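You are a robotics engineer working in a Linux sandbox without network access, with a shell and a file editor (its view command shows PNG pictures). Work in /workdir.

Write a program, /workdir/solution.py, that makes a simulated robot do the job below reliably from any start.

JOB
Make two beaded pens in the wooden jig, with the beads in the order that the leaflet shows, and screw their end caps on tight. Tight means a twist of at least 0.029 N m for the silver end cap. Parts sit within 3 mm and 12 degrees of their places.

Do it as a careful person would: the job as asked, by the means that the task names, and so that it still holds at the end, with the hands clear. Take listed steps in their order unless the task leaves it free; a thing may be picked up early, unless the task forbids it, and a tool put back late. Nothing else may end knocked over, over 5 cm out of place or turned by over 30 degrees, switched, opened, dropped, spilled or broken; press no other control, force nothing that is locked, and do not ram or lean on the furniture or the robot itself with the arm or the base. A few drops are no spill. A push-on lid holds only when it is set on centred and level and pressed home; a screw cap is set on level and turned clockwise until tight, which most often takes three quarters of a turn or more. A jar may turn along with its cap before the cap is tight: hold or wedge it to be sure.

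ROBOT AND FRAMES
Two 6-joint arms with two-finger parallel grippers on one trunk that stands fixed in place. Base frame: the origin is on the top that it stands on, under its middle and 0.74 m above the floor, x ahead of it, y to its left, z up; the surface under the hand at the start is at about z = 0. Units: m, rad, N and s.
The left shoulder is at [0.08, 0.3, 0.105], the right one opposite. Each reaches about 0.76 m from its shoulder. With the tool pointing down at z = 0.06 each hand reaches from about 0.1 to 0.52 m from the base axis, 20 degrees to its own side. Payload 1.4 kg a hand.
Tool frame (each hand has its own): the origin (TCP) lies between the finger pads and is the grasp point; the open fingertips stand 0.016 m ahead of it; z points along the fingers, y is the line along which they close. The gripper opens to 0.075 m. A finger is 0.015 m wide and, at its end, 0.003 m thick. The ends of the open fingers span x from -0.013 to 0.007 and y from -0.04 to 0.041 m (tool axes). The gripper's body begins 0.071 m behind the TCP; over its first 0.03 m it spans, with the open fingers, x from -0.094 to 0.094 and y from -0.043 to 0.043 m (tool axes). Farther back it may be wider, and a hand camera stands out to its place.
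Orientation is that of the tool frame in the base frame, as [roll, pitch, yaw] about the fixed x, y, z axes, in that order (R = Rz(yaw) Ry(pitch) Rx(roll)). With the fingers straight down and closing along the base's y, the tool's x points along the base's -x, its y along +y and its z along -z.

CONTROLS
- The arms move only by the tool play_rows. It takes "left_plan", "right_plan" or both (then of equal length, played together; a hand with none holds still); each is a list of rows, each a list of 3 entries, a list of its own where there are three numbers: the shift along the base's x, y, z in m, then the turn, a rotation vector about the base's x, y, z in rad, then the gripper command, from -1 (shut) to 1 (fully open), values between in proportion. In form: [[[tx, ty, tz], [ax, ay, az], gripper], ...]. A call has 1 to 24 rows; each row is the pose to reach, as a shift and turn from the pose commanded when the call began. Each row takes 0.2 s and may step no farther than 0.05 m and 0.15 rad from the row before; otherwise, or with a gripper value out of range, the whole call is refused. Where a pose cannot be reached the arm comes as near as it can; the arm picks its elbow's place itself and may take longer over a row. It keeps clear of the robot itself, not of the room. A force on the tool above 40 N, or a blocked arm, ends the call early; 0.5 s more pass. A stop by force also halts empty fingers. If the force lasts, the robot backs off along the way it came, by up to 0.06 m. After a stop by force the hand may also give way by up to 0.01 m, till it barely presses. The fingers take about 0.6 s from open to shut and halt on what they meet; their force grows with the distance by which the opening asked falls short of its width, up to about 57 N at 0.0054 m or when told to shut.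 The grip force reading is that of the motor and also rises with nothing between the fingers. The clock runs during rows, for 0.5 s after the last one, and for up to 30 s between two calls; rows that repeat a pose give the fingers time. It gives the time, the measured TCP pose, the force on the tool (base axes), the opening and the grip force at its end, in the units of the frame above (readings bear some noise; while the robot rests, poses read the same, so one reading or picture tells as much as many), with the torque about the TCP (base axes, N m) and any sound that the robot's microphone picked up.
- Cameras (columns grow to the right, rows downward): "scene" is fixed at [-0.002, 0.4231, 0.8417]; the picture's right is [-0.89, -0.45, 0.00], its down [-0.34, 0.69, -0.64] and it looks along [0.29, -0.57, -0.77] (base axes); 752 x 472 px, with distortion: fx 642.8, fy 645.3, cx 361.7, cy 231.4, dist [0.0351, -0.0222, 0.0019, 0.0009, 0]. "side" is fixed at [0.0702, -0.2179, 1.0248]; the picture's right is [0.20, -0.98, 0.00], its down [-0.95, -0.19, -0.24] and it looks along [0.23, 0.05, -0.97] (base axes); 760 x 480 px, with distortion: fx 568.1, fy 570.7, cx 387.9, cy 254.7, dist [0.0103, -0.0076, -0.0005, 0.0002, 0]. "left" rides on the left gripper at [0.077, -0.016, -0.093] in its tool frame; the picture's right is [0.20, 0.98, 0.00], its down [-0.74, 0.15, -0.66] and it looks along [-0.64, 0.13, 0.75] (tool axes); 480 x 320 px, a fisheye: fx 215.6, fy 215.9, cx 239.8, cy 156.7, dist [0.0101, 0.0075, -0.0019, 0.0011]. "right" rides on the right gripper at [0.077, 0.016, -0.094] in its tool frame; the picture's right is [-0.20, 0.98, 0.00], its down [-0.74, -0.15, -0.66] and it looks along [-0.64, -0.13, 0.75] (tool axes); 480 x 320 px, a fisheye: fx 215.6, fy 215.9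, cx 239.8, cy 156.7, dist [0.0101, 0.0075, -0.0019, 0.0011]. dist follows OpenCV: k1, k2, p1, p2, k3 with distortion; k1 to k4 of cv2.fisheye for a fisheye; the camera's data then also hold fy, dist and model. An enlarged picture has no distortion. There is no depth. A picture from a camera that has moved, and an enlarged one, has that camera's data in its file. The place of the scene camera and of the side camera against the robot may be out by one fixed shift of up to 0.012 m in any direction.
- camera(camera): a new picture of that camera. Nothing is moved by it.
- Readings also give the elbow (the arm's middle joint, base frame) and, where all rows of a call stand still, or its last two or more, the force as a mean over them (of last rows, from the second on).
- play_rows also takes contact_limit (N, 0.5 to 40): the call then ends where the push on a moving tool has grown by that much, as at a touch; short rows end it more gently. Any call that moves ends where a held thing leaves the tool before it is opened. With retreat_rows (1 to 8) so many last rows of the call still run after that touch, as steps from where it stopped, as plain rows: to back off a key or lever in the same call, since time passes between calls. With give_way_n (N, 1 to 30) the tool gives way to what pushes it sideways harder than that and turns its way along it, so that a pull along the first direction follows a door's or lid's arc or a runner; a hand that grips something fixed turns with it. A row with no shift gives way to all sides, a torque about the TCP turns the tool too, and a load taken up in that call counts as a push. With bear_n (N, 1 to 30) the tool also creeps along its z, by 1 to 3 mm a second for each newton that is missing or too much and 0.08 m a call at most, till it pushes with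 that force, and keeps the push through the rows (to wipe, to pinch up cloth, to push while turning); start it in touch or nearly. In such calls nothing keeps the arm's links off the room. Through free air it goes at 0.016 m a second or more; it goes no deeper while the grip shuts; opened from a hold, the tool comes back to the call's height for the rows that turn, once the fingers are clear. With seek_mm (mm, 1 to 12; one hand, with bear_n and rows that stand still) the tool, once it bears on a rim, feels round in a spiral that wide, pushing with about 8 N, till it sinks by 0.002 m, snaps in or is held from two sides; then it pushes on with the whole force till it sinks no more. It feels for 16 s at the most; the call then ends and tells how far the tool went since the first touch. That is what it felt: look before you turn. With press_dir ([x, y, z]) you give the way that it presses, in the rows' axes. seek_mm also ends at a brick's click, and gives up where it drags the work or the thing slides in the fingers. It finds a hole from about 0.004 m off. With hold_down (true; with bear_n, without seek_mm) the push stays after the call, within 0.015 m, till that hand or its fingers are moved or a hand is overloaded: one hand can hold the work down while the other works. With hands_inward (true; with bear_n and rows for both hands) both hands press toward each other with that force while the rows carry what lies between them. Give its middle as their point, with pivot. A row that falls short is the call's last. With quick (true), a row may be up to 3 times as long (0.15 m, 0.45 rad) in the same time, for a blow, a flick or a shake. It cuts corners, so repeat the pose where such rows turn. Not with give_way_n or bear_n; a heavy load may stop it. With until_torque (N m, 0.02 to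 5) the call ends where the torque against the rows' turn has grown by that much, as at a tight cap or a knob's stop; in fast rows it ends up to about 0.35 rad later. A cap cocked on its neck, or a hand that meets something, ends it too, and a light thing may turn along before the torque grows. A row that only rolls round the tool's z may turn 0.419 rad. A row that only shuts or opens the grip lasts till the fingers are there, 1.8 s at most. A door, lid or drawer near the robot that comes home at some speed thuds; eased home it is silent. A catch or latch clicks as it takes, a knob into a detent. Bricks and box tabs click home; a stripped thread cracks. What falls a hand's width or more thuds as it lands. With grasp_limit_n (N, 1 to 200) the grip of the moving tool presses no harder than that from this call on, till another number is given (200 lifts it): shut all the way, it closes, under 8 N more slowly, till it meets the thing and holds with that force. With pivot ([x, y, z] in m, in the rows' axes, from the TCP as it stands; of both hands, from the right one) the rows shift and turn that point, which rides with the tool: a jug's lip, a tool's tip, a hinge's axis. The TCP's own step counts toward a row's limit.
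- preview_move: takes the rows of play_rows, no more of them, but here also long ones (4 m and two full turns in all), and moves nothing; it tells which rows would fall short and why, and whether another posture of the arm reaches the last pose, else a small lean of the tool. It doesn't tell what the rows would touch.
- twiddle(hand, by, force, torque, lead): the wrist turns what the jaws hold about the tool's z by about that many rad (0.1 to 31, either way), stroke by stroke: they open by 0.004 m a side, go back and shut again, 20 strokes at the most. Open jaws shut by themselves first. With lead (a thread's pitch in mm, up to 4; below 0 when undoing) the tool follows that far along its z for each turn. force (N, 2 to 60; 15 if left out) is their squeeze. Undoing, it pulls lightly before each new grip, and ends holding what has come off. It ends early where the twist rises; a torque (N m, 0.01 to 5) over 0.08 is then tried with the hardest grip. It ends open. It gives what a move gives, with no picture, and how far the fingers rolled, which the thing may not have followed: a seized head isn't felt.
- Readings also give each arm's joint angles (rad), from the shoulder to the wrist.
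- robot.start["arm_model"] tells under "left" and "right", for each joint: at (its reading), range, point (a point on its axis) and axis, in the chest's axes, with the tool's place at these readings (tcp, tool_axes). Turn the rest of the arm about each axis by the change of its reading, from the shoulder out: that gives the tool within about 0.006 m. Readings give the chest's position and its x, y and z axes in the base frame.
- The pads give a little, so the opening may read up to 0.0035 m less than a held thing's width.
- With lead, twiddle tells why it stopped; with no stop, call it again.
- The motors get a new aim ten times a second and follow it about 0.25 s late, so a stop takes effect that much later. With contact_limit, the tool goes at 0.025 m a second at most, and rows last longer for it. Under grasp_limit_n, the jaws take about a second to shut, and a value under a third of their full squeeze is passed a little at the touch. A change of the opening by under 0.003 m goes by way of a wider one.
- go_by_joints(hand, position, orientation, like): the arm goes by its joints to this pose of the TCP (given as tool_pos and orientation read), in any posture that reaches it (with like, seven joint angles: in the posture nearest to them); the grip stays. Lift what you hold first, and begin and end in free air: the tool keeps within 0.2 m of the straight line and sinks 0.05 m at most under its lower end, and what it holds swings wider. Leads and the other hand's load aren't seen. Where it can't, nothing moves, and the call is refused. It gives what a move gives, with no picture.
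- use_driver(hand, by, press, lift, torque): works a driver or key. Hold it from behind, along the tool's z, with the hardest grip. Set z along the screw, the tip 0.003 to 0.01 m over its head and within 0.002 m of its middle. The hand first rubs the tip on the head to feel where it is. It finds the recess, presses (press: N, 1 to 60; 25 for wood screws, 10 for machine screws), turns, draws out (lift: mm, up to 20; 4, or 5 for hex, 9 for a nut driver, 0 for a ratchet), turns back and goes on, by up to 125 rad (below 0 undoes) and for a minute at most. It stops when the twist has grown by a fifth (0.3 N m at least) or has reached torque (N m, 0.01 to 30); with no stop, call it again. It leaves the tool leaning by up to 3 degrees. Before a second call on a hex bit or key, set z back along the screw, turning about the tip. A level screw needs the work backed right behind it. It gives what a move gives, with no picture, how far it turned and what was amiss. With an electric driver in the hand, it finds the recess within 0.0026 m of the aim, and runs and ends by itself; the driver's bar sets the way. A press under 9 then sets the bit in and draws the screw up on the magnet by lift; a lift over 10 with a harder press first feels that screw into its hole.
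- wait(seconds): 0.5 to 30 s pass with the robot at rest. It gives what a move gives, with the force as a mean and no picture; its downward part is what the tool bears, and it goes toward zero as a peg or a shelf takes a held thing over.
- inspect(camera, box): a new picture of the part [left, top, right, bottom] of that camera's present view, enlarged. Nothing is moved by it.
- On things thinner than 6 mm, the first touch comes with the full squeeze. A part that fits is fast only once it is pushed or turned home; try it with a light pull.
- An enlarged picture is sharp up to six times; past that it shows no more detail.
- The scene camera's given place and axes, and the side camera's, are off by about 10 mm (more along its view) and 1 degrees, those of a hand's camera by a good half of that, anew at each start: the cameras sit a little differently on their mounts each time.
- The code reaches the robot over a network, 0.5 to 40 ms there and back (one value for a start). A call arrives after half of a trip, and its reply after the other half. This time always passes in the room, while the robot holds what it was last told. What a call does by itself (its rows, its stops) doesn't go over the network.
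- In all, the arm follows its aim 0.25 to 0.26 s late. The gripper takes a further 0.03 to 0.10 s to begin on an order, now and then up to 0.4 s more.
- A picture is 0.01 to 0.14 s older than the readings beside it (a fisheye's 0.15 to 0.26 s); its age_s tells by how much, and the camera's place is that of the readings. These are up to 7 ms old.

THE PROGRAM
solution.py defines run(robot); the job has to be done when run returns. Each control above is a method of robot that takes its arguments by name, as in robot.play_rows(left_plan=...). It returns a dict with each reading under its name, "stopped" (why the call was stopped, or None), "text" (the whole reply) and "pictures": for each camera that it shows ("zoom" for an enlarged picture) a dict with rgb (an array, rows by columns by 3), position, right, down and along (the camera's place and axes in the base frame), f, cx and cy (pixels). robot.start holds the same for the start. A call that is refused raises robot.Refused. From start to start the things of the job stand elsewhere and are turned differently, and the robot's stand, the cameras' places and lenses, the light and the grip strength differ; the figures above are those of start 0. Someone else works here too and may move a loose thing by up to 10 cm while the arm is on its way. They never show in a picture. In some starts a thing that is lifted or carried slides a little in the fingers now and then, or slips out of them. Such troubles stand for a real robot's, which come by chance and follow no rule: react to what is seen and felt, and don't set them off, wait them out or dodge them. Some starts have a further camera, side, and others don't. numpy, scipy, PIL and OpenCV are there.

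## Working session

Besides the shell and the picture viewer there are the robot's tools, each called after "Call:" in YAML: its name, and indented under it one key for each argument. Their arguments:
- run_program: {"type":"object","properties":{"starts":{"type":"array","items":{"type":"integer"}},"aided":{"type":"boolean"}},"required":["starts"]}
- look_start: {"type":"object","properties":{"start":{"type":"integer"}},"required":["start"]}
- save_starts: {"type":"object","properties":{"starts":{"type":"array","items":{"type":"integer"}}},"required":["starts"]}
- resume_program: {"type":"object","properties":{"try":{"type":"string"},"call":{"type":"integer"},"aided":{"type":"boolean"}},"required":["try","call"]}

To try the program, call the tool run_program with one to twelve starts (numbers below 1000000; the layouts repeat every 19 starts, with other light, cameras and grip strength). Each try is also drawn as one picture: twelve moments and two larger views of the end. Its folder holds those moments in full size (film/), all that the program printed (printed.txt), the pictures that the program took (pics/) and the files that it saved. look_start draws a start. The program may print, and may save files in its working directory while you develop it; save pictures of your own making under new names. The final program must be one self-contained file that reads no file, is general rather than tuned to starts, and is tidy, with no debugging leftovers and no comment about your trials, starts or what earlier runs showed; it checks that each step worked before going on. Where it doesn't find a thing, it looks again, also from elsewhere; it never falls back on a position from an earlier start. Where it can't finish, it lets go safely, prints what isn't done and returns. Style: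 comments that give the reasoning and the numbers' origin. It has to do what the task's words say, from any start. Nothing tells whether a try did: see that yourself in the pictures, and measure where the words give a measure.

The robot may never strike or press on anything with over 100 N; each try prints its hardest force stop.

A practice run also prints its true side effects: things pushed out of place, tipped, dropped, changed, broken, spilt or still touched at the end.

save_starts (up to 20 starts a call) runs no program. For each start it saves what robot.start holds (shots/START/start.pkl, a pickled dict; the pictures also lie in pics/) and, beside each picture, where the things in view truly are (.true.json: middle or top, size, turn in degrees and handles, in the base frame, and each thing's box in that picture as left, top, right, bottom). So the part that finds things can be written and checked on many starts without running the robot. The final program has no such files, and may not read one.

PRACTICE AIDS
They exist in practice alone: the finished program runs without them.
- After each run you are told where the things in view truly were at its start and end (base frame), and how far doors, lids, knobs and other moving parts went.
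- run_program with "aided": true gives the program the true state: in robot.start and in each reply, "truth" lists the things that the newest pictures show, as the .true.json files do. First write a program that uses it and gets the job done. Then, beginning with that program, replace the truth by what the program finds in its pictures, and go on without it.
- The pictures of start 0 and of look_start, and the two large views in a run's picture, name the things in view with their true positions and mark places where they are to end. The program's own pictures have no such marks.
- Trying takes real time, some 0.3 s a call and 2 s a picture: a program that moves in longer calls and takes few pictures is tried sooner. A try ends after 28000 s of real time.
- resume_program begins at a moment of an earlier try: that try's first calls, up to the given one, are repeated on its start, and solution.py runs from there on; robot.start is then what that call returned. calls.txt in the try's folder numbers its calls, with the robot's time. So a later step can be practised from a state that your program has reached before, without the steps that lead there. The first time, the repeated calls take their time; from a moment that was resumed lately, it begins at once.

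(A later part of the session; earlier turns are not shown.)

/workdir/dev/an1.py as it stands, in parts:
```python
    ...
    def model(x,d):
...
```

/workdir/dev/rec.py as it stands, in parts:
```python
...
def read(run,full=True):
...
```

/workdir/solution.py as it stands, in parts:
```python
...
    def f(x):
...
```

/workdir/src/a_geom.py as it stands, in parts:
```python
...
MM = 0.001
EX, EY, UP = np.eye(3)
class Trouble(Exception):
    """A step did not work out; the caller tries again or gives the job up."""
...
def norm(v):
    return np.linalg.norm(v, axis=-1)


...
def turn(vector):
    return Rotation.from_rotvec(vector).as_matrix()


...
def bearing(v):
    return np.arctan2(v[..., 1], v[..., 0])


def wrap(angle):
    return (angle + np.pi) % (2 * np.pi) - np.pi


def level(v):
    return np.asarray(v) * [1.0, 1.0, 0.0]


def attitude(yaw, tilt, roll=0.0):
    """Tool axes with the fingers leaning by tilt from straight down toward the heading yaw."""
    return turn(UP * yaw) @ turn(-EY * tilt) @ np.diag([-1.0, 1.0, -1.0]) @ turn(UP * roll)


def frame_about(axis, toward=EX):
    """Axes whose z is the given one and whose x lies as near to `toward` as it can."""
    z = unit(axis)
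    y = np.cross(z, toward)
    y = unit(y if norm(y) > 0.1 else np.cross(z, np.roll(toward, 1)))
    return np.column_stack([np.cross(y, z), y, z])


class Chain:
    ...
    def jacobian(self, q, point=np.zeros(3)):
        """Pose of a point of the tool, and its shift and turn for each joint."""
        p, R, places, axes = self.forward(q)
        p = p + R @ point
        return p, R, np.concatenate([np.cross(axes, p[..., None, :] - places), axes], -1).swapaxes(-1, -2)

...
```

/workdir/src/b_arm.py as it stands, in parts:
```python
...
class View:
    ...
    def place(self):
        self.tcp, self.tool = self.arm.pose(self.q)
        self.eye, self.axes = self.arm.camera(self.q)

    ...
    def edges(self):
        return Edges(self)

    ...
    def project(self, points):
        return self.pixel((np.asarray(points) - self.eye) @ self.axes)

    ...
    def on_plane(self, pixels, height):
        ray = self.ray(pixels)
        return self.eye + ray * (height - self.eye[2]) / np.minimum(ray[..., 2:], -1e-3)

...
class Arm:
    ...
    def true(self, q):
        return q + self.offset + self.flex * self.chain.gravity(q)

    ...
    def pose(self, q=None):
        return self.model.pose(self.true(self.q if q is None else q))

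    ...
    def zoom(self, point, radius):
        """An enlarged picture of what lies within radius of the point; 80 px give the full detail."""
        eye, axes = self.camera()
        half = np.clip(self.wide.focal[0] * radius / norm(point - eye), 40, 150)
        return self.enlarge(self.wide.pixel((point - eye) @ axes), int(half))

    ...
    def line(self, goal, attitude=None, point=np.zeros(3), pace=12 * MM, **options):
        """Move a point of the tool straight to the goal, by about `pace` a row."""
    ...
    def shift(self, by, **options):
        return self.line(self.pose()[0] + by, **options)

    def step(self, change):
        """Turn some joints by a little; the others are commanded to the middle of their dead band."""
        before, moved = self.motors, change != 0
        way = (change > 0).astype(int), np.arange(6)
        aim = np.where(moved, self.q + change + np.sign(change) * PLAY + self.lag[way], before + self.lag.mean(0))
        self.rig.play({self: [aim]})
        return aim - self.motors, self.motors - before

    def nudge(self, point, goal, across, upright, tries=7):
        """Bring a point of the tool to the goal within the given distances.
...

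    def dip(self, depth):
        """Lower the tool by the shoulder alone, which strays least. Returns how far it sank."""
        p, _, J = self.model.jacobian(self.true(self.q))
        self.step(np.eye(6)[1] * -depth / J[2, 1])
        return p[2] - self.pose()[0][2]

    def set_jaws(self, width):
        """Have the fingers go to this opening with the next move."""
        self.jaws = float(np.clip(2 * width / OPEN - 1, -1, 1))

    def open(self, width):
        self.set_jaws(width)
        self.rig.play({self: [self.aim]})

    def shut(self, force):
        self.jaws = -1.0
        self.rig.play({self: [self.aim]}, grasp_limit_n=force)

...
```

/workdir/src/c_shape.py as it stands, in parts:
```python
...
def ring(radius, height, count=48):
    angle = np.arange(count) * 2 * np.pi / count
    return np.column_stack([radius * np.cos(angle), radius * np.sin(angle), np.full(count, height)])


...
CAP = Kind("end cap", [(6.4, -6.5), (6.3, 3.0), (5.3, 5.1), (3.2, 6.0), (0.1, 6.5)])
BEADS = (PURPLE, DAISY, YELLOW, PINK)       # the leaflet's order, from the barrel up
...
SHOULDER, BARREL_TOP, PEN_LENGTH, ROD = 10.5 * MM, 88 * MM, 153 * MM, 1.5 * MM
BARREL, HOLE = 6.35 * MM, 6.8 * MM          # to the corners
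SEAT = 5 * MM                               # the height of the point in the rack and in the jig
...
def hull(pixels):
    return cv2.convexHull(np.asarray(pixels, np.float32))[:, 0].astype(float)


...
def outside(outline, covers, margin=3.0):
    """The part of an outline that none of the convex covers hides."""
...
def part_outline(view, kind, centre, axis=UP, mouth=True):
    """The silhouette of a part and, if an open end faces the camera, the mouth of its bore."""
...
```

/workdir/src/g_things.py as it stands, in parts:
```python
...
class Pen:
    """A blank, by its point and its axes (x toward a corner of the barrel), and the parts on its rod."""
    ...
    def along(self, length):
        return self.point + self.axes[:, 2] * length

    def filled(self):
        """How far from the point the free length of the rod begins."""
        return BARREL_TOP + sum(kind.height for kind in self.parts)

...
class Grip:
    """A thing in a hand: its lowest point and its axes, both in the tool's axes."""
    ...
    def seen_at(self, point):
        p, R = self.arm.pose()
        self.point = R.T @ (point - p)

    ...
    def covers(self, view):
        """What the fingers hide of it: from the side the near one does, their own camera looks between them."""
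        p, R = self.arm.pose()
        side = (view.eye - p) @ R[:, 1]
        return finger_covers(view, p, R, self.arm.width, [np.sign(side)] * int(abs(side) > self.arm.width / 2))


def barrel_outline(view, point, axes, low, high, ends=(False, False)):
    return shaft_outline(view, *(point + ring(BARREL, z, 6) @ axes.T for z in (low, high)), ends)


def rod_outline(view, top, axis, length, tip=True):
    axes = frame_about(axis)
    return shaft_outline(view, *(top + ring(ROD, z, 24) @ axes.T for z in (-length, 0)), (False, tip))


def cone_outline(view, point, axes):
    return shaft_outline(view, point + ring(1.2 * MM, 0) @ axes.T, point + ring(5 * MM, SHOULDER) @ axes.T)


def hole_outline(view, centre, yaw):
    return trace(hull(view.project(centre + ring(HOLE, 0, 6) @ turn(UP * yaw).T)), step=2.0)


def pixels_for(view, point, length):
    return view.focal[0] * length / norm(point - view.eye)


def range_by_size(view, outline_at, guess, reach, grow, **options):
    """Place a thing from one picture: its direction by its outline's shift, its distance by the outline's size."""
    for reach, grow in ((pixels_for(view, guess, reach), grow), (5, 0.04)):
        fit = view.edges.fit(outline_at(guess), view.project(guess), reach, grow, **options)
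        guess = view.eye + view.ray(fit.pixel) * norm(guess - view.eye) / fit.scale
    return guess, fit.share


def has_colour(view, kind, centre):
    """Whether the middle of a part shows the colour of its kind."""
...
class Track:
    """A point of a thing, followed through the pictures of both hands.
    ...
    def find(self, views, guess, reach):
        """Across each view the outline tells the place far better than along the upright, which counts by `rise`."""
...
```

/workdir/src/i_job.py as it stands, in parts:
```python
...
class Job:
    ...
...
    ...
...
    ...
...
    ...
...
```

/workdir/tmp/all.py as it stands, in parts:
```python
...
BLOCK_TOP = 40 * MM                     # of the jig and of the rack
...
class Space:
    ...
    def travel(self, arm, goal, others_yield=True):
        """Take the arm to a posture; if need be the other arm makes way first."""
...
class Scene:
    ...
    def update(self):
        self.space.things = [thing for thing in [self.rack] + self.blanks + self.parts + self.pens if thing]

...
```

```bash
                if found < 2 + (not kind.colour) and all(norm(spot - part.centre[:2]) > 15 * MM for part in self.parts):
                    self.parts.append(Part(kind, np.r_[spot, self.floor(spot) + kind.height / 2]))
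                    found += 1
        known = [leaflet] + screens[1:] + [[part.centre] for part in self.parts]
        self.space.fixed = cKDTree(np.concatenate([TRUNK, leaflet, jig_points, find_clutter(views, low, known, screens)]))
        self.update()

    def floor(self, point):
        cell = np.clip(np.round((point[:2] - TABLE[0, 0]) / CELL).astype(int), 0, np.array(self.boards.shape) - 1)
        return BOARD_TOP * self.boards[tuple(cell)]


def bead_sightings(views, kind):
    return [Sighting(view, view.direction(pixel), 0.0012) for view in views for pixel in coloured_beads(view, kind)]
E
cat > src/i_job.py <<'E'


# ---------------------------------------------------------------- the job

AROUND = np.radians(np.arange(-180, 180, 10))


class Job:
    def __init__(self, robot):
        self.rig = Rig(robot)
        self.scene = Scene(self.rig)
        self.space = self.scene.space

    # ---- choosing postures

    def rate(self, arm, stages, attitudes, width=None, spare=()):
        """Postures for the first of some stages (TCP places for each attitude), and the cost of them all."""
        first, cost = None, np.zeros(len(attitudes))
        for places in stages:
            live = np.flatnonzero(np.isfinite(cost))
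            q = np.zeros((len(attitudes), 6))
            if len(live):
                q[live], reached = arm.postures(places[live], attitudes[live])
                cost[live[~reached]], live = np.inf, live[reached]
            if len(live):
                gap, crowding = self.space.room(arm, q[live], width, spare, beside=TUCKED)
                cost[live] += crowding + 30 * (gap < -1.5 * MM) + np.maximum(1 - arm.leeway(q[live]) / 0.2, 0) ** 2
            first = q if first is None else first
        return first, cost

    def stations(self, grip, target, yaws):
        """Postures that hold the load upright above the target, with their costs, the best first."""
        attitudes = turn(np.outer(yaws, UP)) @ grip.axes.T
        places = target - attitudes @ grip.point
        q, cost = self.rate(grip.arm, [places + 25 * MM * UP, places + 8 * MM * UP], attitudes, grip.width + 0.01)
        cost += 0.15 * (q[:, 5] ** 2 + (q[:, 4] - np.pi / 2) ** 2)
        return [(cost[i], q[i]) for i in np.argsort(cost) if cost[i] < 30]

    def take_posts(self, grip, target, yaws):
        """Bring the load above the target, and the other hand to where its camera sees both from another side."""
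        holder, watcher = grip.arm, self.rig.other(grip.arm)
        options = list(itertools.product(AROUND, (0.2, 0.45, 0.7), (0.19, 0.23, 0.28)))
        attitudes = np.array([attitude(yaw, tilt) for yaw, tilt, _ in options])
        distances = np.array([option[2] for option in options])
        sight = attitudes @ watcher.lens_axes[:, 2]
        posts, cost = self.rate(watcher, [target - sight * distances[:, None] - attitudes @ watcher.lens], attitudes, OPEN)
        posts, cost = np.r_[posts[cost < 30], [watcher.q]], np.r_[cost[cost < 30] + 0.4, 0]
        eyes, axes = watcher.camera(posts)
        sight, distances = unit(target - eyes), norm(target - eyes)
        cost += 8 * distances + 30 * ((sight * axes[:, :, 2]).sum(1) < 0.97) + 3 * np.maximum(-sight[:, 2] - 0.5, 0)
        lines = target - sight[:, None] * np.arange(0.03, 0.19, 0.008)[:, None]
        cost += 3 * np.maximum(1 - self.space.gaps(lines, self.scene.pens_at(target)).min(1) / 0.012, 0)
        best = (30, None, None)
        for own, q in self.stations(grip, target, yaws)[:8]:
            gap, crowding = self.space.room(watcher, posts, OPEN, beside=q)
            p, R = holder.pose(q)
            centres, radii = balls(holder, q)
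            hidden = gaps_between(lines, centres[0] + target - p - R @ grip.point, radii).min(1)
            # From ahead and aside the fingers hide least, and the two views still cross well.
            apart = np.abs(wrap(bearing(sight) - bearing(target - holder.camera(q)[0])))
            total = own + cost + crowding + 30 * (gap < 8 * MM) + ((apart - 2.05) / 0.5) ** 2 \
                + 3 * np.maximum(1 - hidden / 0.004, 0)
            best = min(best, (total.min(), q, posts[total.argmin()]), key=lambda option: option[0])
        if best[1] is None:
            raise Trouble("no posture serves both hands at the jig")
        self.space.travel(holder, best[1])
        if np.any(best[2] != watcher.q):
            watcher.set_jaws(OPEN)
            self.space.travel(watcher, best[2], others_yield=False)
        return [holder, watcher]

    # ---- blanks

    def fetch_blank(self):
        scene, options = self.scene, []
        for arm, pen in itertools.product(self.rig.arms, scene.blanks):
            # The pads have to meet two flats. The tool leans far enough for the rod to pass the gripper's body.
            poses = list(itertools.product(np.arange(6) * np.pi / 3, (-0.17, 0, 0.17), (0.82, 0.95)))
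            attitudes = np.array([attitude(bearing(pen.axes[:, 0]) + flat + off, tilt) for flat, off, tilt in poses])
            places = pen.along(0.066) - attitudes[:, :, 2] * 4 * MM
            q, cost = self.rate(arm, [places - attitudes[:, :, 2] * 0.055, places, places + 0.055 * UP], attitudes, 0.036, [pen])
            cost += [abs(off) * 3 + tilt for _, off, tilt in poses]
            options.append((cost.min(), arm, pen, q[cost.argmin()], attitudes[cost.argmin()]))
        cost, arm, pen, q, R = min(options, key=lambda option: option[0])
        if cost > 30:
            raise Trouble("no blank is within reach")
        arm.set_jaws(0.036)
        self.space.travel(arm, q)
        middle = (BLOCK_TOP - SEAT + BARREL_TOP) / 2
        view = arm.zoom(pen.along(middle), 0.045)
        found, share = range_by_size(view, lambda at: barrel_outline(
            view, at - UP * middle, pen.axes, BLOCK_TOP - SEAT, BARREL_TOP, (True, True)), pen.along(middle),
            0.015, 0.1, swing=0.06, dark=True)
        log("blank", share, found - pen.along(middle))
        if share < 0.4:
            raise Trouble("the blank is not where it was seen")
        pen.point = found - UP * middle
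        place = pen.along(0.066) - R[:, 2] * 4 * MM
        arm.line(place, R)
        arm.nudge(np.zeros(3), place, 1.0 * MM, 2 * MM, tries=3)
        arm.shut(40)
        log("width", arm.width)
        arm.grip = Grip(arm, None, pen.point, frame_about(UP, R[:, 2]))
        scene.blanks.remove(pen)
        scene.update()
        arm.shift(0.06 * UP, pace=8 * MM)
        return arm.grip

    def seat_blank(self, index):
        scene, hole = self.scene, self.scene.holes[index]
        grip = self.fetch_blank()
        arm = grip.arm
        arms = self.take_posts(grip, hole, scene.yaw + np.arange(6) * np.pi / 3)
        arm.line(hole + 12 * MM * UP, point=grip.point)

        def blank_outline(view, point):
            axes = grip.place()[1]
            return outside(barrel_outline(view, point - axes[:, 2] * SHOULDER, axes, SHOULDER, 0.052, (True, False)), grip.covers(view))

        blank = Track(blank_outline, swing=0.1, dark=True)
        mouth = Track(lambda view, centre: hole_outline(view, centre, scene.yaw), rise=0.3, dark=True)
        for n in range(3):
            views = [a.zoom(hole + 0.025 * UP, 0.036) for a in arms]
            point, axes = grip.place()
            shoulder = blank.find(views, point + axes[:, 2] * SHOULDER, 0.01 if n == 0 else 0.003)
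            axis = blank.axis(views, shoulder, axes[:, 2])
            hole = mouth.find(views, hole, 0.01 if n == 0 else 0.003)
            log("pen", blank.share, mouth.share, shoulder - hole, axis, hole, blank.strays[arm], mouth.strays[arm])
            grip.axes = arm.pose()[1].T @ frame_about(axis, axes[:, 0])
            grip.seen_at(shoulder - axis * SHOULDER)
            R = frame_about(UP, heading(scene.yaw + np.round(wrap(bearing(axes[:, 0]) - scene.yaw) / (np.pi / 3)) * np.pi / 3)) @ grip.axes.T
            if n == 0:
                arm.line(hole + 3 * MM * UP, R, point=grip.point)
            arm.nudge(grip.point, hole + 3 * MM * UP, 0.3 * MM, 1 * MM)
        scene.pens[index] = Pen(level(hole) + UP * SEAT, scene.yaw)
        raise SystemExit

    def next_step(self):
        if not self.scene.holes:
            return self.scene.first_survey, ()
        for index, pen in enumerate(self.scene.pens):
            if not pen:
                return self.seat_blank, (index,)

    def do(self):
        while step := self.next_step():
            step[0](*step[1])


def run(robot):
    Job(robot).do()
E
python3 - <<'E'
s=open('/workdir/src/h_survey.py').read()
s=s.replace('''    def first_survey(self):''','''    def pens_at(self, point):
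        return [pen for pen in self.pens if pen and norm(level(pen.point - point)) < 0.02]

    def first_survey(self):''')
open('/workdir/src/h_survey.py','w').write(s)
s=open('/workdir/src/f_space.py').read()
s=s.replace("[self.fixed] + [cKDTree(np.concatenate(loose))] * bool(loose) if loose else [self.fixed]","[self.fixed] + ([cKDTree(np.concatenate(loose))] if loose else [])")
open('/workdir/src/f_space.py','w').write(s)
E
cat > dev/tail.txt <<'E'


# ================= dev harness
import sys, os, pickle, io, traceback, time
sys.path.insert(0, '/workdir/dev')
from rec import Rec, read
ROB = [None]; NFIT = [0]; LOGF = [None]
def log(*a):
    def f(x):
        if isinstance(x, np.ndarray): return '[' + ' '.join('%.1f' % (v * 1000) for v in x.ravel()) + ']'
        if isinstance(x, (float, np.floating)): return '%.3g' % x
        return str(x)
    r = ROB[0]; line = '%d/%ds f%d ' % (r.n + r.base, r.t, NFIT[0]) + ' '.join(map(f, a)) if r else ' '.join(map(f, a))
    if LOGF[0]: LOGF[0].write(line + '\n'); LOGF[0].flush()
    else: print(line)
class Pk(pickle.Pickler):
    def persistent_id(s, o):
        if isinstance(o, Rec): return 'ROB'
        if isinstance(o, (type, Kind)):
            for k, v in globals().items():
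                if v is o and (isinstance(o, Kind) or o.__module__ == Job.__module__): return k
class Up(pickle.Unpickler):
    def persistent_load(s, k): return ROB[0] if k == 'ROB' else globals()[k]
View.__getstate__ = lambda s: {k: v for k, v in s.__dict__.items() if k not in ('edges', 'logs')}
def checkpoint(job):
    if ROB[0].robot:
        with open('ck%04d.pkl' % (ROB[0].n + ROB[0].base), 'wb') as f: Pk(f).dump(job)
_fit = Edges.fit
FITS = []
def fit(s, outline, anchor, reach, *a, **k):
    f = _fit(s, outline, anchor, reach, *a, **k); v = s.view
    if getattr(v, 'num', None) is None: v.num = NFIT[0]; NFIT[0] += 1; v.over = v.rgb.copy()
    if len(outline) and (reach < 12 or not getattr(v, 'twice', 0)) and not globals().get('QUIET'):
        z = ((outline[:, :2] - anchor) @ [1, 1j]) * f.scale * np.exp(1j * f.turn); p = np.round(np.c_[z.real, z.imag] + f.pixel).astype(int)
        p = p[v.holds(p)]; v.over[p[:, 1], p[:, 0]] = (0, 255, 0) if f.share > 0.4 else (255, 0, 0)
        cv2.imwrite(FITDIR + '/%03d.jpg' % v.num, v.over[::-1, ::-1, ::-1], [1, 92])
    return f
View.__getstate__ = lambda s: {k: v for k, v in s.__dict__.items() if k not in ('edges', 'logs', 'over', 'num')}
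Edges.fit = fit
_next = Job.next_step
def next_step(s):
    if s.scene.holes: checkpoint(s)
    st = _next(s)
    if st: log('STEP', st[0].__name__, *[getattr(x, 'name', x) for x in st[1] if not isinstance(x, Pen)])
    return st
Job.next_step = next_step
def run(robot, ck=None):
    global FITDIR
    ck = ck or CK; FITDIR = 'fit' if not isinstance(robot, Rec) else '/workdir/tmp/fit'; os.makedirs(FITDIR, exist_ok=True)
    ROB[0] = robot if isinstance(robot, Rec) else Rec(robot); ROB[0].t = 0
    if ROB[0].robot: LOGF[0] = open('log.txt', 'w')
    ROB[0].base = int(ck[-8:-4]) - ROB[0].n if ck else 0
    try:
        job = Up(open('/workdir/runs/' + ck, 'rb')).load() if ck else Job(ROB[0])
        ROB[0].job = job
        (DEV if 'DEV' in globals() else Job.do)(job)
    except SystemExit: pass
    except BaseException:
        log(traceback.format_exc()[-1500:]); print(traceback.format_exc()[-400:])
    log('END')
E
python3 - <<'E'
s=open('/workdir/dev/rec.py').read()
s=s.replace("            return r\n        return call","            s.t=r.get('time',s.t)\n            return r\n        return call").replace("s.robot=robot; s.n=0;","s.robot=robot; s.t=0; s.n=0;")
open('/workdir/dev/rec.py','w').write(s)
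E
cat > dev/mk.sh <<'E'
#!/bin/bash
# dev build: mk.sh [checkpoint] [extra file]
cd /workdir; (cat src/*.py dev/tail.txt; echo "CK='$1'"; [ -n "$2" ] && cat $2) > solution.py; python3 -m py_compile solution.py
E
cat > dev/off.py <<'E'
"""offline replay: off.py RUN [ck number]"""
import sys,os,glob; sys.path[:0]=['/workdir/dev','/workdir']
os.system('rm -f /workdir/tmp/fit/*')
import solution as S
from rec import *
run=sys.argv[1]; r=Rec(None,run); ck=None
base=int(open(f'/workdir/runs/{run}/log.txt').readline().split('/')[0]); S.CK=''
if len(sys.argv)>2:
    ck=f'{run}/ck{int(sys.argv[2]):04d}.pkl'; r.n=int(sys.argv[2])-base
S.run(r,ck)
E
cat > dev/fm.py <<'E'
"""montage of fit overlays: fm.py RUN|tmp cols size a:b|i ..."""
import sys,glob,cv2,numpy as np,os
d='/workdir/tmp/fit' if sys.argv[1]=='tmp' else glob.glob(f'/workdir/runs/{sys.argv[1]}*')[0]+'/fit'; cols=int(sys.argv[2]); H=int(sys.argv[3]); idx=[]
for a in sys.argv[4:]: idx+=range(*map(int,a.split(':'))) if ':' in a else [int(a)]
ims=[]
for i in idx:
    im=cv2.imread(f'{d}/{i:03d}.jpg')
    if im is None: continue
    im=cv2.resize(im,(H,H),interpolation=cv2.INTER_AREA) if im.shape[0]!=H or im.shape[1]!=H else im; im=(255*(im/255.)**0.8).astype(np.uint8); cv2.putText(im,str(i),(3,14),0,0.5,(0,255,255),1); ims.append(im)
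ims+=[ims[0]*0]*(-len(ims)%cols); cv2.imwrite('/workdir/tmp/m.png',np.vstack([np.hstack(ims[i:i+cols]) for i in range(0,len(ims),cols)]))
E
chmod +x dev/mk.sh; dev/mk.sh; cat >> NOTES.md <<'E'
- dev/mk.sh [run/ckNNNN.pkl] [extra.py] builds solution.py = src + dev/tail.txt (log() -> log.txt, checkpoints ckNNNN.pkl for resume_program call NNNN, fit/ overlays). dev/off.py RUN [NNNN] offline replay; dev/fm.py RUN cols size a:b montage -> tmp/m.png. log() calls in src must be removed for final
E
cat > dev/fake.py <<'E'
E
cat > tmp/g.py <<'E'
import sys,os; sys.path.insert(0,'tmp')
from a import *
import lib
def scene(r):
    rig,V=views(r); W=[v for v in V if v.fisheye is not None]
    FV=[(v,s) for v,sides in zip(V[:6],[(-1,),(1,),(-1,),(1,),(-1,1),(-1,1)]) for s in sides]
    job=Job.__new__(Job); job.rig=rig; sc=job.scene=Scene(rig); job.space=sc.space
    for arm in rig.arms:
        own=[v for v in W if v.arm is arm]; arm.wood=wood_colour(own)
        table = ndimage.binary_opening(np.any([bare(view.tint()) for view in own], 0), np.ones((5, 5)))
        arm.clear = ndimage.binary_erosion(table, np.ones((5, 5))).astype(np.float32)
    sc.calibrate(W,FV); holes=find_holes(W); sc.holes, sc.yaw = [np.r_[hole, BLOCK_TOP] for hole in holes], bearing(holes[1] - holes[0]); sc.chart(W)
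    return job
if __name__=='__main__':
  for r in RUNS[:2]:
    job=scene(r); print([(p.kind.name[:3],*(p.centre*1000).round().astype(int).tolist()) for p in job.scene.parts])
    def play(plans,**k):
        for a,w in plans.items(): print('  play',a.side,len(w),len(a.rows_to(w)),w[-1]); a.aim=a.q=a.motors=w[-1]
    job.rig.play=play
    class Stop(Exception): pass
    for a in job.rig.arms: a.zoom=lambda *a:None
    lib.range_by_size=lambda v,o,g,*a,**k:(g,1); lib.log=print
    t=time.time(); g=job.fetch_blank(); print(time.time()-t); g.width=g.arm.width=0.01
    job.take_posts(g,job.scene.holes[0],job.scene.yaw+np.arange(6)*np.pi/3); print(time.time()-t,[a.camera()[0] for a in job.rig.arms])
E
python3 tmp/g.py
```

```text
[('pur', 242, -200, 7), ('pur', 435, 353, 7), ('dai', 274, 290, 19), ('dai', 178, 18, 9), ('dai', 320, 478, 9), ('yel', 299, 111, 7), ('yel', 469, 316, 7), ('pin', 447, 119, 6), ('pin', 616, 236, 6), ('end', 344, 364, 7), ('end', 246, 52, 7), ('end', 468, 288, 7)]
  play left 1 10 [-0.15  0.18  1.85  0.61  0.91 -0.8 ]
blank 1 [0. 0. 0.]
  play left 5 5 [-0.05  0.3   1.85  0.42  0.97 -0.71]
  play left 1 1 [-0.05  0.28  1.85  0.44  0.99 -0.71]
  play left 1 1 [-0.05  0.3   1.85  0.43  0.98 -0.71]
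  play left 1 1 [-0.05  0.28  1.85  0.44  0.99 -0.71]
  play left 1 1 [-0.05  0.28  1.85  0.44  0.99 -0.71]
width 0.0749
  play left 8 8 [-0.05  0.23  1.66  0.68  0.99 -0.71]
0.9403669834136963
  play left 3 11 [0.76 0.07 1.9  0.43 1.73 0.12]
  play right 1 15 [ 0.52  0.42  1.5   1.08  1.05 -1.4 ]
2.653334617614746 [array([0.25, 0.07, 0.14]), array([ 0.42, -0.18,  0.13])]
[('pur', 614, 265, 7), ('pur', 185, -159, 7), ('dai', 306, 84, 9), ('dai', 496, 82, 9), ('dai', 374, 96, 9), ('yel', 387, -292, 7), ('yel', 331, 190, 17), ('pin', 442, 111, 6), ('pin', 213, -235, 6), ('end', 484, -70, 7), ('end', 454, -110, 7), ('end', 550, 218, 7)]
  play left 1 10 [0.52 0.57 1.26 1.16 2.39 1.32]
blank 1 [0. 0. 0.]
  play left 5 5 [0.43 0.59 1.38 0.93 2.36 1.19]
  play left 1 1 [0.43 0.59 1.35 0.96 2.34 1.19]
  play left 1 1 [0.43 0.59 1.35 0.96 2.34 1.19]
width 0.0749
  play left 8 8 [0.43 0.6  1.11 1.2  2.34 1.18]
0.15876221656799316
  play left 1 11 [0.87 0.2  1.72 0.48 1.81 0.24]
  play right 1 13 [ 0.36  0.33  1.62  1.15  1.11 -1.38]
2.088810682296753 [array([0.25, 0.02, 0.14]), array([ 0.39, -0.24,  0.13])]
```

Call:
run_program:
  starts: [96,97,105]

```text
start 96: the program ran to its end; ended at 82 s after 85 calls; force stops 0; side effects: pen blank is still touched; picture: runs/033_start96/film.png
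truly, at the start (base frame, m): pen blank middle [0.489, 0.254, 0.082], turned -104.0 degrees; purple round bead middle [0.434, 0.353, 0.008], turned -97.0 degrees; black daisy bead middle [0.271, 0.288, 0.019], turned -85.0 degrees; yellow drum bead middle [0.468, 0.317, 0.007], turned -9.0 degrees; pink round bead middle [0.615, 0.237, 0.007], turned -132.0 degrees; pen blank middle [0.469, 0.185, 0.082], turned -104.0 degrees; purple round bead middle [0.244, -0.198, 0.008], turned -17.0 degrees; black daisy bead middle [0.178, 0.019, 0.009], turned 120.0 degrees; yellow drum bead middle [0.3, 0.112, 0.007], turned -168.0 degrees; pink round bead middle [0.447, 0.119, 0.007], turned -149.0 degrees; silver end cap middle [0.34, 0.36, 0.007], turned 69.0 degrees; silver end cap middle [0.245, 0.052, 0.007], turned 180.0 degrees; pen blank rack middle [0.479, 0.22, 0.02], turned -104.0 degrees; bead board middle [0.257, 0.273, 0.008], turned -77.0 degrees; bearing cover middle [0.415, 0.45, 0.005], turned -87.0 degrees; bead board middle [0.355, -0.14, 0.008], turned -90.0 degrees
truly, at the end (base frame, m): pen blank middle [0.376, 0.019, 0.119], turned -89.0 degrees; purple round bead middle [0.434, 0.353, 0.008], turned -97.0 degrees; black daisy bead middle [0.271, 0.288, 0.019], turned -85.0 degrees; yellow drum bead middle [0.468, 0.317, 0.007], turned -9.0 degrees; pink round bead middle [0.615, 0.237, 0.007], turned -132.0 degrees; pen blank middle [0.469, 0.185, 0.082], turned -104.0 degrees; purple round bead middle [0.244, -0.198, 0.008], turned -17.0 degrees; black daisy bead middle [0.178, 0.019, 0.009], turned 120.0 degrees; yellow drum bead middle [0.3, 0.112, 0.007], turned -168.0 degrees; pink round bead middle [0.447, 0.119, 0.007], turned -149.0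 degrees; silver end cap middle [0.34, 0.36, 0.007], turned 69.0 degrees; silver end cap middle [0.245, 0.052, 0.007], turned 180.0 degrees; bead board middle [0.355, -0.14, 0.008], turned -90.0 degrees; leaflet middle [0.585, -0.146, 0.133], turned -100.0 degrees; pen blank rack middle [0.479, 0.22, 0.02], turned -104.0 degrees; bead board middle [0.257, 0.273, 0.008], turned -77.0 degrees

start 97: the program ran to its end; ended at 78 s after 82 calls; force stops 0; side effects: pen blank is still touched; picture: runs/033_start97/film.png
truly, at the start (base frame, m): pen blank middle [0.483, 0.256, 0.082], turned -70.0 degrees; purple round bead middle [0.616, 0.264, 0.008], turned -115.0 degrees; black daisy bead middle [0.491, 0.081, 0.009], turned 81.0 degrees; yellow drum bead middle [0.326, 0.191, 0.017], turned -151.0 degrees; pink round bead middle [0.443, 0.109, 0.007], turned -141.0 degrees; pen blank middle [0.506, 0.188, 0.082], turned -70.0 degrees; purple round bead middle [0.183, -0.159, 0.008], turned -56.0 degrees; black daisy bead middle [0.303, 0.084, 0.009], turned 143.0 degrees; yellow drum bead middle [0.386, -0.292, 0.007], turned 84.0 degrees; pink round bead middle [0.211, -0.235, 0.007], turned -69.0 degrees; silver end cap middle [0.479, -0.071, 0.007], turned 84.0 degrees; silver end cap middle [0.448, -0.108, 0.007], turned -5.0 degrees; bearing cover middle [0.415, 0.4, 0.005], turned -87.0 degrees; pen blank rack middle [0.494, 0.222, 0.02], turned -70.0 degrees; bead board middle [0.315, 0.21, 0.008], turned -73.0 degrees; bead board middle [0.412, -0.183, 0.008], turned -96.0 degrees
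truly, at the end (base frame, m): pen blank middle [0.48, 0.254, 0.082], turned -70.0 degrees; purple round bead middle [0.616, 0.264, 0.008], turned -115.0 degrees; black daisy bead middle [0.491, 0.081, 0.009], turned 81.0 degrees; yellow drum bead middle [0.326, 0.191, 0.017], turned -151.0 degrees; pink round bead middle [0.443, 0.109, 0.007], turned -141.0 degrees; pen blank middle [0.375, -0.03, 0.119], turned -148.0 degrees; purple round bead middle [0.183, -0.159, 0.008], turned -56.0 degrees; black daisy bead middle [0.303, 0.084, 0.009], turned 143.0 degrees; yellow drum bead middle [0.386, -0.292, 0.007], turned 84.0 degrees; pink round bead middle [0.211, -0.235, 0.007], turned -69.0 degrees; silver end cap middle [0.479, -0.071, 0.007], turned 84.0 degrees; silver end cap middle [0.448, -0.108, 0.007], turned -5.0 degrees; bead board middle [0.412, -0.183, 0.008], turned -96.0 degrees; leaflet middle [0.624, -0.149, 0.133], turned -89.0 degrees; bead board middle [0.315, 0.21, 0.008], turned -73.0 degrees; pen blank rack middle [0.493, 0.222, 0.02], turned -70.0 degrees

start 105: the program ran to its end; ended at 88 s after 93 calls; force stops 0; side effects: pen blank is still touched; picture: runs/033_start105/film.png
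truly, at the start (base frame, m): pen blank middle [0.432, 0.194, 0.082], turned -115.0 degrees; purple round bead middle [0.189, -0.129, 0.008], turned 35.0 degrees; black daisy bead middle [0.119, -0.133, 0.009], turned -157.0 degrees; yellow drum bead middle [0.543, 0.232, 0.007], turned -37.0 degrees; pink round bead middle [0.342, -0.022, 0.007], turned -136.0 degrees; pen blank middle [0.399, 0.13, 0.082], turned -115.0 degrees; purple round bead middle [0.364, -0.122, 0.008], turned -23.0 degrees; black daisy bead middle [0.174, -0.241, 0.01], turned -43.0 degrees; yellow drum bead middle [0.034, -0.134, 0.007], turned 86.0 degrees; pink round bead middle [0.384, -0.202, 0.007], turned -123.0 degrees; silver end cap middle [0.222, 0.006, 0.007], turned -48.0 degrees; silver end cap middle [0.231, -0.139, 0.007], turned 115.0 degrees; catch tray middle [0.43, 0.375, 0.009], turned -90.0 degrees; bearing cover middle [0.315, 0.35, 0.005], turned -87.0 degrees; pen blank rack middle [0.415, 0.163, 0.02], turned -115.0 degrees; leaflet middle [0.518, -0.167, 0.133], turned -90.0 degrees
truly, at the end (base frame, m): pen blank middle [0.43, 0.195, 0.082], turned -116.0 degrees; purple round bead middle [0.189, -0.129, 0.008], turned 35.0 degrees; black daisy bead middle [0.119, -0.133, 0.009], turned -157.0 degrees; yellow drum bead middle [0.543, 0.232, 0.007], turned -37.0 degrees; pink round bead middle [0.342, -0.022, 0.007], turned -136.0 degrees; pen blank middle [0.276, -0.08, 0.12], turned -149.0 degrees; purple round bead middle [0.364, -0.122, 0.008], turned -23.0 degrees; black daisy bead middle [0.174, -0.241, 0.01], turned -43.0 degrees; yellow drum bead middle [0.034, -0.134, 0.007], turned 86.0 degrees; pink round bead middle [0.384, -0.202, 0.007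], turned -123.0 degrees; silver end cap middle [0.222, 0.006, 0.007], turned -48.0 degrees; silver end cap middle [0.231, -0.139, 0.007], turned 115.0 degrees; bead board middle [0.255, -0.24, 0.008], turned -90.0 degrees; leaflet middle [0.518, -0.167, 0.133], turned -90.0 degrees; bead board middle [0.255, 0.16, 0.008], turned -90.0 degrees; pen blank rack middle [0.414, 0.163, 0.02], turned -116.0 degrees
```

```bash
cd /workdir; for s in 96 97 105; do cat runs/033_start$s/log.txt; done; python3 dev/fm.py 033_start96 4 420 6:13
```

```text
0/0s f0 STEP first_survey
53/42s f6 STEP seat_blank 0
56/53s f7 blank 0.883 [2.6 -2.8 2.1]
58/57s f7 width 0.01
65/69s f9 pen 0.909 0.832 [-3.7 3.1 20.7] [11.5 -6.7 999.9] [374.5 20.3 44.0] [0.2 -0.1 0.3] [0.4 -0.1 0.5]
76/76s f11 pen 0.551 0.686 [-0.5 0.3 12.6] [15.5 -13.2 999.8] [374.6 19.9 44.0] [0.2 -0.1 0.5] [0.3 -0.1 0.5]
84/81s f13 pen 0.558 0.702 [-0.4 0.3 12.6] [13.5 -10.2 999.9] [374.6 19.8 44.0] [0.2 -0.1 0.4] [0.3 -0.1 0.5]
85/82s f13 END
0/0s f0 STEP first_survey
53/41s f6 STEP seat_blank 0
56/52s f7 blank 0.866 [2.0 4.2 -0.1]
59/56s f7 width 0.0103
66/68s f9 pen 0.879 0.845 [-2.0 1.8 24.8] [-22.0 18.1 999.6] [377.6 -31.1 43.8] [-0.4 0.2 -1.1] [-0.5 0.1 -0.8]
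72/71s f11 pen 0.554 0.757 [0.2 -0.2 13.1] [3.3 4.3 1000.0] [377.6 -31.0 43.7] [-0.4 0.1 -0.8] [-0.4 0.1 -0.8]
82/77s f13 pen 0.596 0.734 [0.0 -0.1 12.9] [3.2 4.0 1000.0] [377.5 -31.1 43.8] [-0.3 0.1 -0.7] [-0.3 0.1 -0.6]
82/77s f13 END
0/0s f0 STEP first_survey
53/42s f6 STEP seat_blank 0
56/53s f7 blank 0.842 [6.8 0.9 -0.7]
59/57s f7 width 0.01
66/69s f9 pen 0.904 0.59 [-3.7 1.9 20.6] [-6.6 0.5 1000.0] [273.3 -79.2 44.4] [0.7 -0.2 1.3] [0.9 -0.3 1.3]
77/76s f11 pen 0.566 0.774 [-0.2 -0.0 13.0] [15.5 3.7 999.9] [273.4 -79.2 44.4] [0.7 -0.3 1.2] [0.8 -0.3 1.2]
86/82s f13 pen 0.537 0.767 [0.5 0.8 13.1] [11.3 6.3 999.9] [273.2 -79.4 44.4] [0.8 -0.3 1.4] [0.9 -0.3 1.4]
93/87s f13 END
```

View /workdir/tmp/m.png

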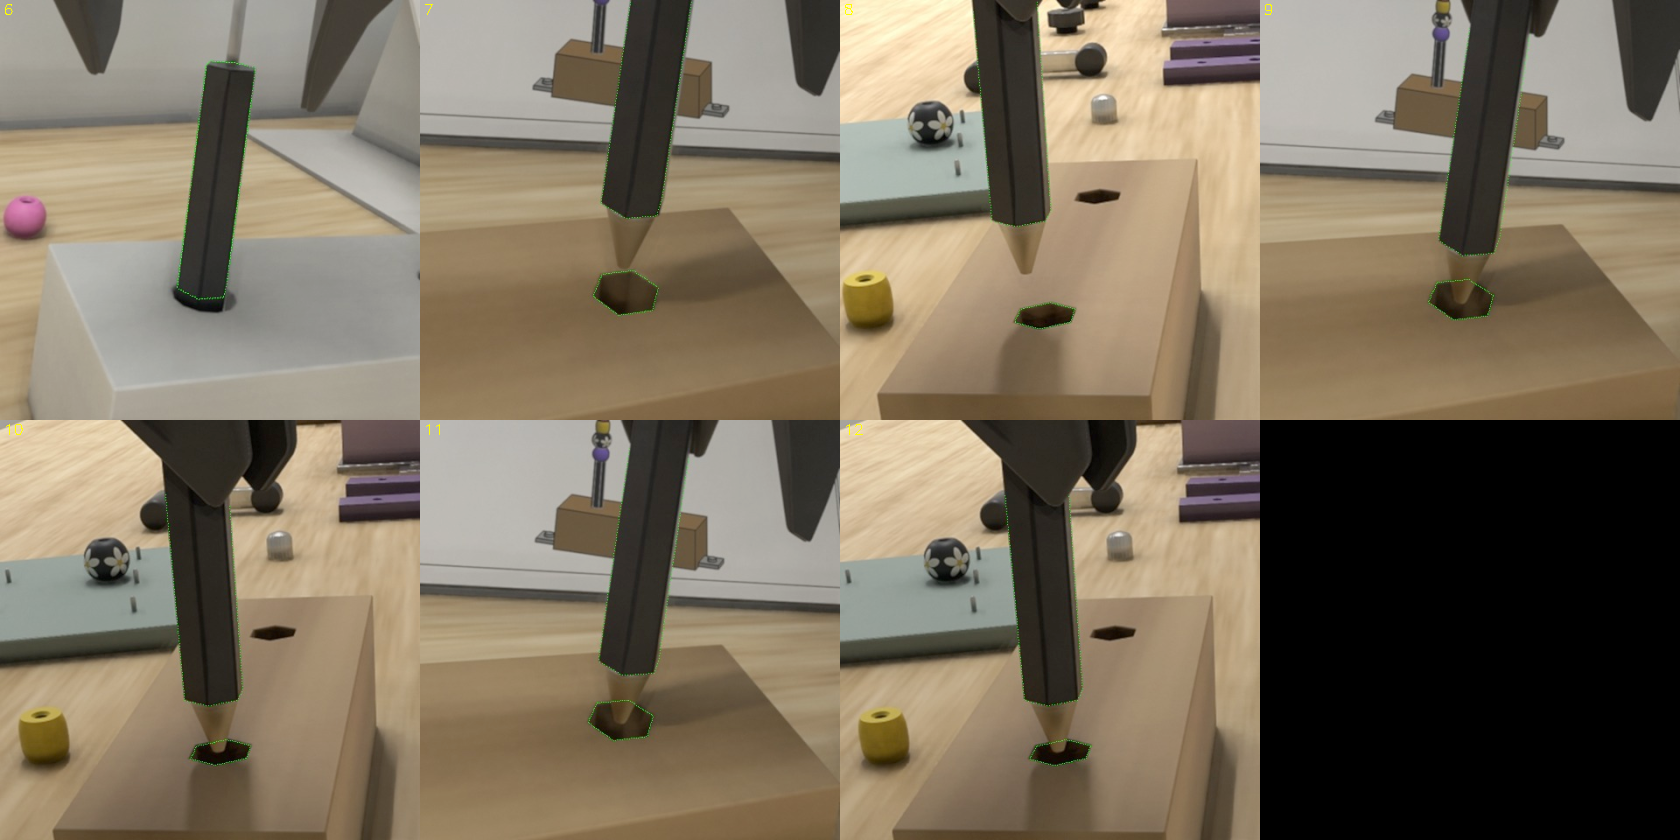

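```bash
cd /workdir; python3 - <<'E'
s=open('src/c_shape.py').read()
s=s.replace("BARREL, HOLE = 6.35 * MM, 6.8 * MM          # to the corners","BARREL, HOLE = 6.2 * MM, 6.8 * MM           # to the corners")
open('src/c_shape.py','w').write(s)

s=open('src/b_arm.py').read()
a=s.index('    def dip('); b=s.index('    def set_jaws')
s=s[:a]+'''    def dip_line(self, point):
        """How a point of the tool moves for each metre that the shoulder alone lowers it, and the joint's turn."""
        way = self.model.jacobian(self.true(self.q), point)[2][:3, 1]
        return -way / way[2], -1 / way[2]

    def dip(self, point, depth):
        """Lower the tool by the shoulder alone, which strays least."""
        self.step(np.eye(6)[1] * depth * self.dip_line(point)[1])

'''+s[b:]
open('src/b_arm.py','w').write(s)

s=open('src/g_things.py').read()
s=s.replace('''def hole_outline(''','''def pad_point(attitudes, height):
    """The point between the pads that lies at this height when the fingertips touch the table."""
    down = -attitudes[..., 2, :]
    overhang = np.maximum(6 * MM * down[..., 0], -5.5 * MM * down[..., 0])
    return EX * MM + UP * (15.5 * MM - (height - overhang) / down[..., 2])[..., None]


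def hole_outline(''')
a=s.index('def cone_outline'); b=s.index('def pad_point')
s=s[:a]+s[b:]
open('src/g_things.py','w').write(s)

s=open('src/i_job.py').read()
a=s.index('    def seat_blank(')
s=s[:a]+'''    def seat_blank(self, index):
        scene, hole = self.scene, self.scene.holes[index]
        grip = self.fetch_blank()
        arm = grip.arm
        corners = scene.yaw + np.arange(6) * np.pi / 3
        arms = self.take_posts(grip, hole, corners)
        arm.line(hole + 12 * MM * UP, point=grip.point)

        def blank_outline(view, point):
            axes = grip.place()[1]
            return outside(barrel_outline(view, point - axes[:, 2] * SHOULDER, axes, SHOULDER, 0.052, (True, False)),
                           grip.covers(view))

        def mouth_outline(view, centre):
            point, axes = grip.place()
            cone = np.r_[ring(1.2 * MM, 0), ring(BARREL, SHOULDER), ring(BARREL, 0.04)]
            return outside(hole_outline(view, centre, scene.yaw),
                           [hull(view.project(point + blank.strays[view.arm] + cone @ axes.T))])

        blank, mouth = Track(blank_outline, grow=0.04, swing=0.1, dark=True), Track(mouth_outline, 0.3, dark=True)

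        def measure(reach):
            nonlocal hole
            views = [a.zoom(hole + 0.022 * UP, 0.034) for a in arms]
            point, axes = grip.place()
            shoulder = blank.find(views, point + axes[:, 2] * SHOULDER, reach)
            axis = blank.axis(views, shoulder, axes[:, 2])
            grip.axes = arm.pose()[1].T @ frame_about(axis, axes[:, 0])
            grip.seen_at(shoulder - axis * SHOULDER)
            hole = mouth.find(views, hole, min(reach, 8 * MM))
            log("pen", blank.share, mouth.share, shoulder - hole, axis, hole)
            return shoulder - hole

        def upright():
            yaw = corners[np.abs(wrap(corners - bearing(grip.place()[1][:, 0]))).argmin()]
            return turn(UP * yaw) @ grip.axes.T

        measure(12 * MM)
        arm.line(hole + 2 * MM * UP, upright(), grip.point)
        arm.nudge(grip.point, hole + 2 * MM * UP, 0.8 * MM, 1.5 * MM, tries=3)
        measure(3 * MM)
        arm.line(hole - 6 * MM * UP, upright(), grip.point, pace=4 * MM)
        for attempt in range(8):
            shoulder = grip.point + grip.axes[:, 2] * SHOULDER
            for _ in range(3):
                goal = hole - 2.2 * MM * arm.dip_line(shoulder)[0]
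                arm.nudge(shoulder, goal, 0.25 * MM, 0.9 * MM)
                gap = measure(1.5 * MM)
                shoulder = grip.point + grip.axes[:, 2] * SHOULDER
                if norm(level(gap + gap[2] * arm.dip_line(shoulder)[0])) < 0.4 * MM and gap[2] > 0.5 * MM:
                    break
            arm.dip(shoulder, gap[2] + 5 * MM)
            gap = grip.place()[0] + SHOULDER * UP - hole
            log("dip", gap, arm.force / 1000)
            if gap[2] < -2 * MM:
                break
        else:
            raise Trouble("the blank does not go into the jig")
        seat = hole - (BLOCK_TOP - SEAT) * UP
        arm.line(seat, point=grip.point, pace=3 * MM)
        log("pushed", grip.place()[0] - seat, arm.force / 1000)
        self.let_go(grip, 0.036)
        scene.pens[index] = pen = Pen(seat, bearing(grip.place()[1][:, 0]))
        scene.update()
        arm.shift(-0.06 * arm.pose()[1][:, 2])
        top = Track(lambda view, at: barrel_outline(view, at - UP * BARREL_TOP, pen.axes, 0.042, BARREL_TOP, (False, True)),
                    grow=0.04, swing=0.06, dark=True)
        views = [a.zoom(pen.along(0.065), 0.036) for a in arms]
        found = top.find(views, pen.along(BARREL_TOP), 0.012)
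        log("seated", top.share, found - pen.along(BARREL_TOP))
        pen.axes = frame_about(found - seat, pen.axes[:, 0])

    def let_go(self, grip, width):
        grip.arm.open(width)
        grip.arm.grip = None

    # ---- beads and caps

    def plan_pick(self, part, pen):
        kind, options = part.kind, []
        tilts = np.array([0.35, 0.45, 0.55, 0.66])
        for arm in self.rig.arms:
            attitudes = np.array([attitude(yaw, tilt) for tilt in tilts for yaw in AROUND])
            pads = pad_point(attitudes, kind.height / 2)
            offsets = np.einsum("nij,nj->ni", attitudes, pads)
            places = part.centre - offsets
            q, cost = self.rate(arm, [places + 0.06 * UP, places + 2.5 * MM * UP], attitudes, 2 * kind.radius + 0.014, [part])
            _, onward = self.rate(arm, [pen.along(PEN_LENGTH + 0.02) - offsets], attitudes, 2 * kind.radius)
            cost += np.repeat(np.sort(onward.reshape(len(tilts), -1))[:, 2], len(AROUND))
            cost += 0.15 * (q[:, 5] ** 2 + (q[:, 4] - np.pi / 2) ** 2) + 2 * np.abs(np.repeat(tilts, len(AROUND)) - 0.5)
            best = cost.argmin()
            options.append((cost[best], arm, q[best], attitudes[best]))
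        return min(options, key=lambda option: option[0])

    def pick(self, part, pen):
        kind = part.kind
        cost, arm, q, R = self.plan_pick(part, pen)
        log("pick", part.centre, arm.side, cost, bearing(R[:, 2]), np.arccos(-R[2, 2]))
        if cost > 30:
            raise Trouble(f"the {kind.name} is out of reach")
        arm.set_jaws(2 * kind.radius + 0.014)
        self.space.travel(arm, q)
        pad = pad_point(R, kind.height / 2)
        arm.line(part.centre + 0.028 * UP, R, pad)
        view = arm.zoom(part.centre, 0.024)
        found, share = range_by_size(view, lambda at: part_outline(view, kind, at), part.centre, 0.014, 0.08)
        level_guess = view.on_plane(view.project(found), part.centre[2])
        log("seen", share, has_colour(view, kind, found), found - part.centre, level_guess - part.centre)
        if share < 0.4:
            raise Trouble(f"the {kind.name} is not where it was seen")
        part.centre = (found + level_guess) / 2
        arm.line(part.centre + 0.012 * UP, R, pad)
        arm.nudge(pad, part.centre + 0.012 * UP, 1.2 * MM, 3 * MM, tries=3)
        arm.line(part.centre - 2 * MM * UP, R, pad, pace=6 * MM)
        p, R = arm.pose()
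        log("down", p + R @ pad - part.centre)
        arm.shut(15)
        log("width", arm.width)
        p, R = arm.pose()
        centre = p + R @ (R.T @ (part.centre - p) * [1, 0, 1])
        arm.grip = Grip(arm, kind, centre - UP * kind.height / 2, np.eye(3))
        self.scene.parts.remove(part)
        self.scene.update()
        arm.shift(0.05 * UP)
        if abs(arm.width - 2 * kind.radius + 0.8 * MM) > 2 * MM:
            raise Trouble(f"the fingers missed the {kind.name}")
        return arm.grip

    def thread(self, pen, kind):
        part = next(part for part in self.scene.parts if part.kind is kind)
        grip = self.pick(part, pen)
        arm, tip = grip.arm, pen.along(PEN_LENGTH)
        arms = self.take_posts(grip, tip, AROUND)
        arm.line(tip + 10 * MM * UP, point=grip.point)

        def held_outline(view, mouth):
            axis = grip.place()[1][:, 2]
            return outside(part_outline(view, kind, mouth + axis * kind.height / 2, axis), grip.covers(view))

        def free_rod(view, top):
            mouth, axes = grip.place()
            cover = hull(view.project(mouth + held.strays[view.arm] + (kind.body + UP * kind.height / 2) @ axes.T))
            return outside(rod_outline(view, top, pen.axes[:, 2], min(PEN_LENGTH - pen.filled(), 0.03)), [cover] + grip.covers(view))

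        held, rod = Track(held_outline, grow=0.03), Track(free_rod, swing=0.04)

        def measure(reach):
            nonlocal tip
            views = [a.zoom(tip - 2 * MM * UP, 0.028) for a in arms]
            mouth = held.find(views, grip.place()[0], reach)
            grip.seen_at(mouth)
            tip = rod.find(views, tip, reach)
            log("rod", held.share, rod.share, mouth - tip, grip.point, tip, held.strays[arm], rod.strays[arm])
            return mouth - tip

        measure(8 * MM)
        for attempt in range(6):
            for _ in range(3):
                arm.nudge(grip.point, tip - 3 * MM * arm.dip_line(grip.point)[0], 0.4 * MM, 1 * MM)
                gap = measure(2.5 * MM)
                if norm(level(gap + gap[2] * arm.dip_line(grip.point)[0])) < 0.7 * MM and gap[2] > 0.5 * MM:
                    break
            arm.dip(grip.point, gap[2] + 6 * MM)
            gap = grip.place()[0] - tip
            log("dip", gap, arm.force / 1000)
            if gap[2] < -2 * MM:
                break
            arm.dip(grip.point, -6 * MM)
        else:
            raise Trouble(f"the {kind.name} does not go onto the rod")
        pen.axes = frame_about(tip - pen.point, pen.axes[:, 0])
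        pen.point = tip - pen.axes[:, 2] * PEN_LENGTH
        measure(2.5 * MM)
        self.let_go(grip, 2 * kind.radius + 0.014)
        arm.shift(0.03 * UP - 0.02 * arm.pose()[1][:, 2])
        centre = pen.along(min(pen.filled(), PEN_LENGTH - 3 * MM) + kind.height / 2)
        view = arms[1].zoom(centre, 0.025)
        fit = view.edges.fit(part_outline(view, kind, centre, mouth=False), view.project(centre), pixels_for(view, centre, 6 * MM), 0.04)
        log("on", fit.share, (fit.pixel - view.project(centre)) / pixels_for(view, centre, 1), has_colour(view, kind, centre))
        pen.parts.append(kind)

    def next_step(self):
        if not self.scene.holes:
            return self.scene.first_survey, ()
        for index, pen in enumerate(self.scene.pens):
            if not pen:
                return self.seat_blank, (index,)
        pen = min(self.scene.pens, key=lambda pen: len(pen.parts))
        if len(pen.parts) < 5:
            return self.thread, (pen, (BEADS + (CAP,))[len(pen.parts)])

    def do(self):
        while step := self.next_step():
            step[0](*step[1])


def run(robot):
    Job(robot).do()
'''
s=s.replace('''        self.let_go(grip, 0.036)
        scene.pens[index] = pen = Pen(seat, bearing(grip.place()[1][:, 0]))''','''        scene.pens[index] = pen = Pen(seat, bearing(grip.place()[1][:, 0]))
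        self.let_go(grip, 0.036)''')
open('src/i_job.py','w').write(s)
E
dev/mk.sh
```

```text
(no output)
```

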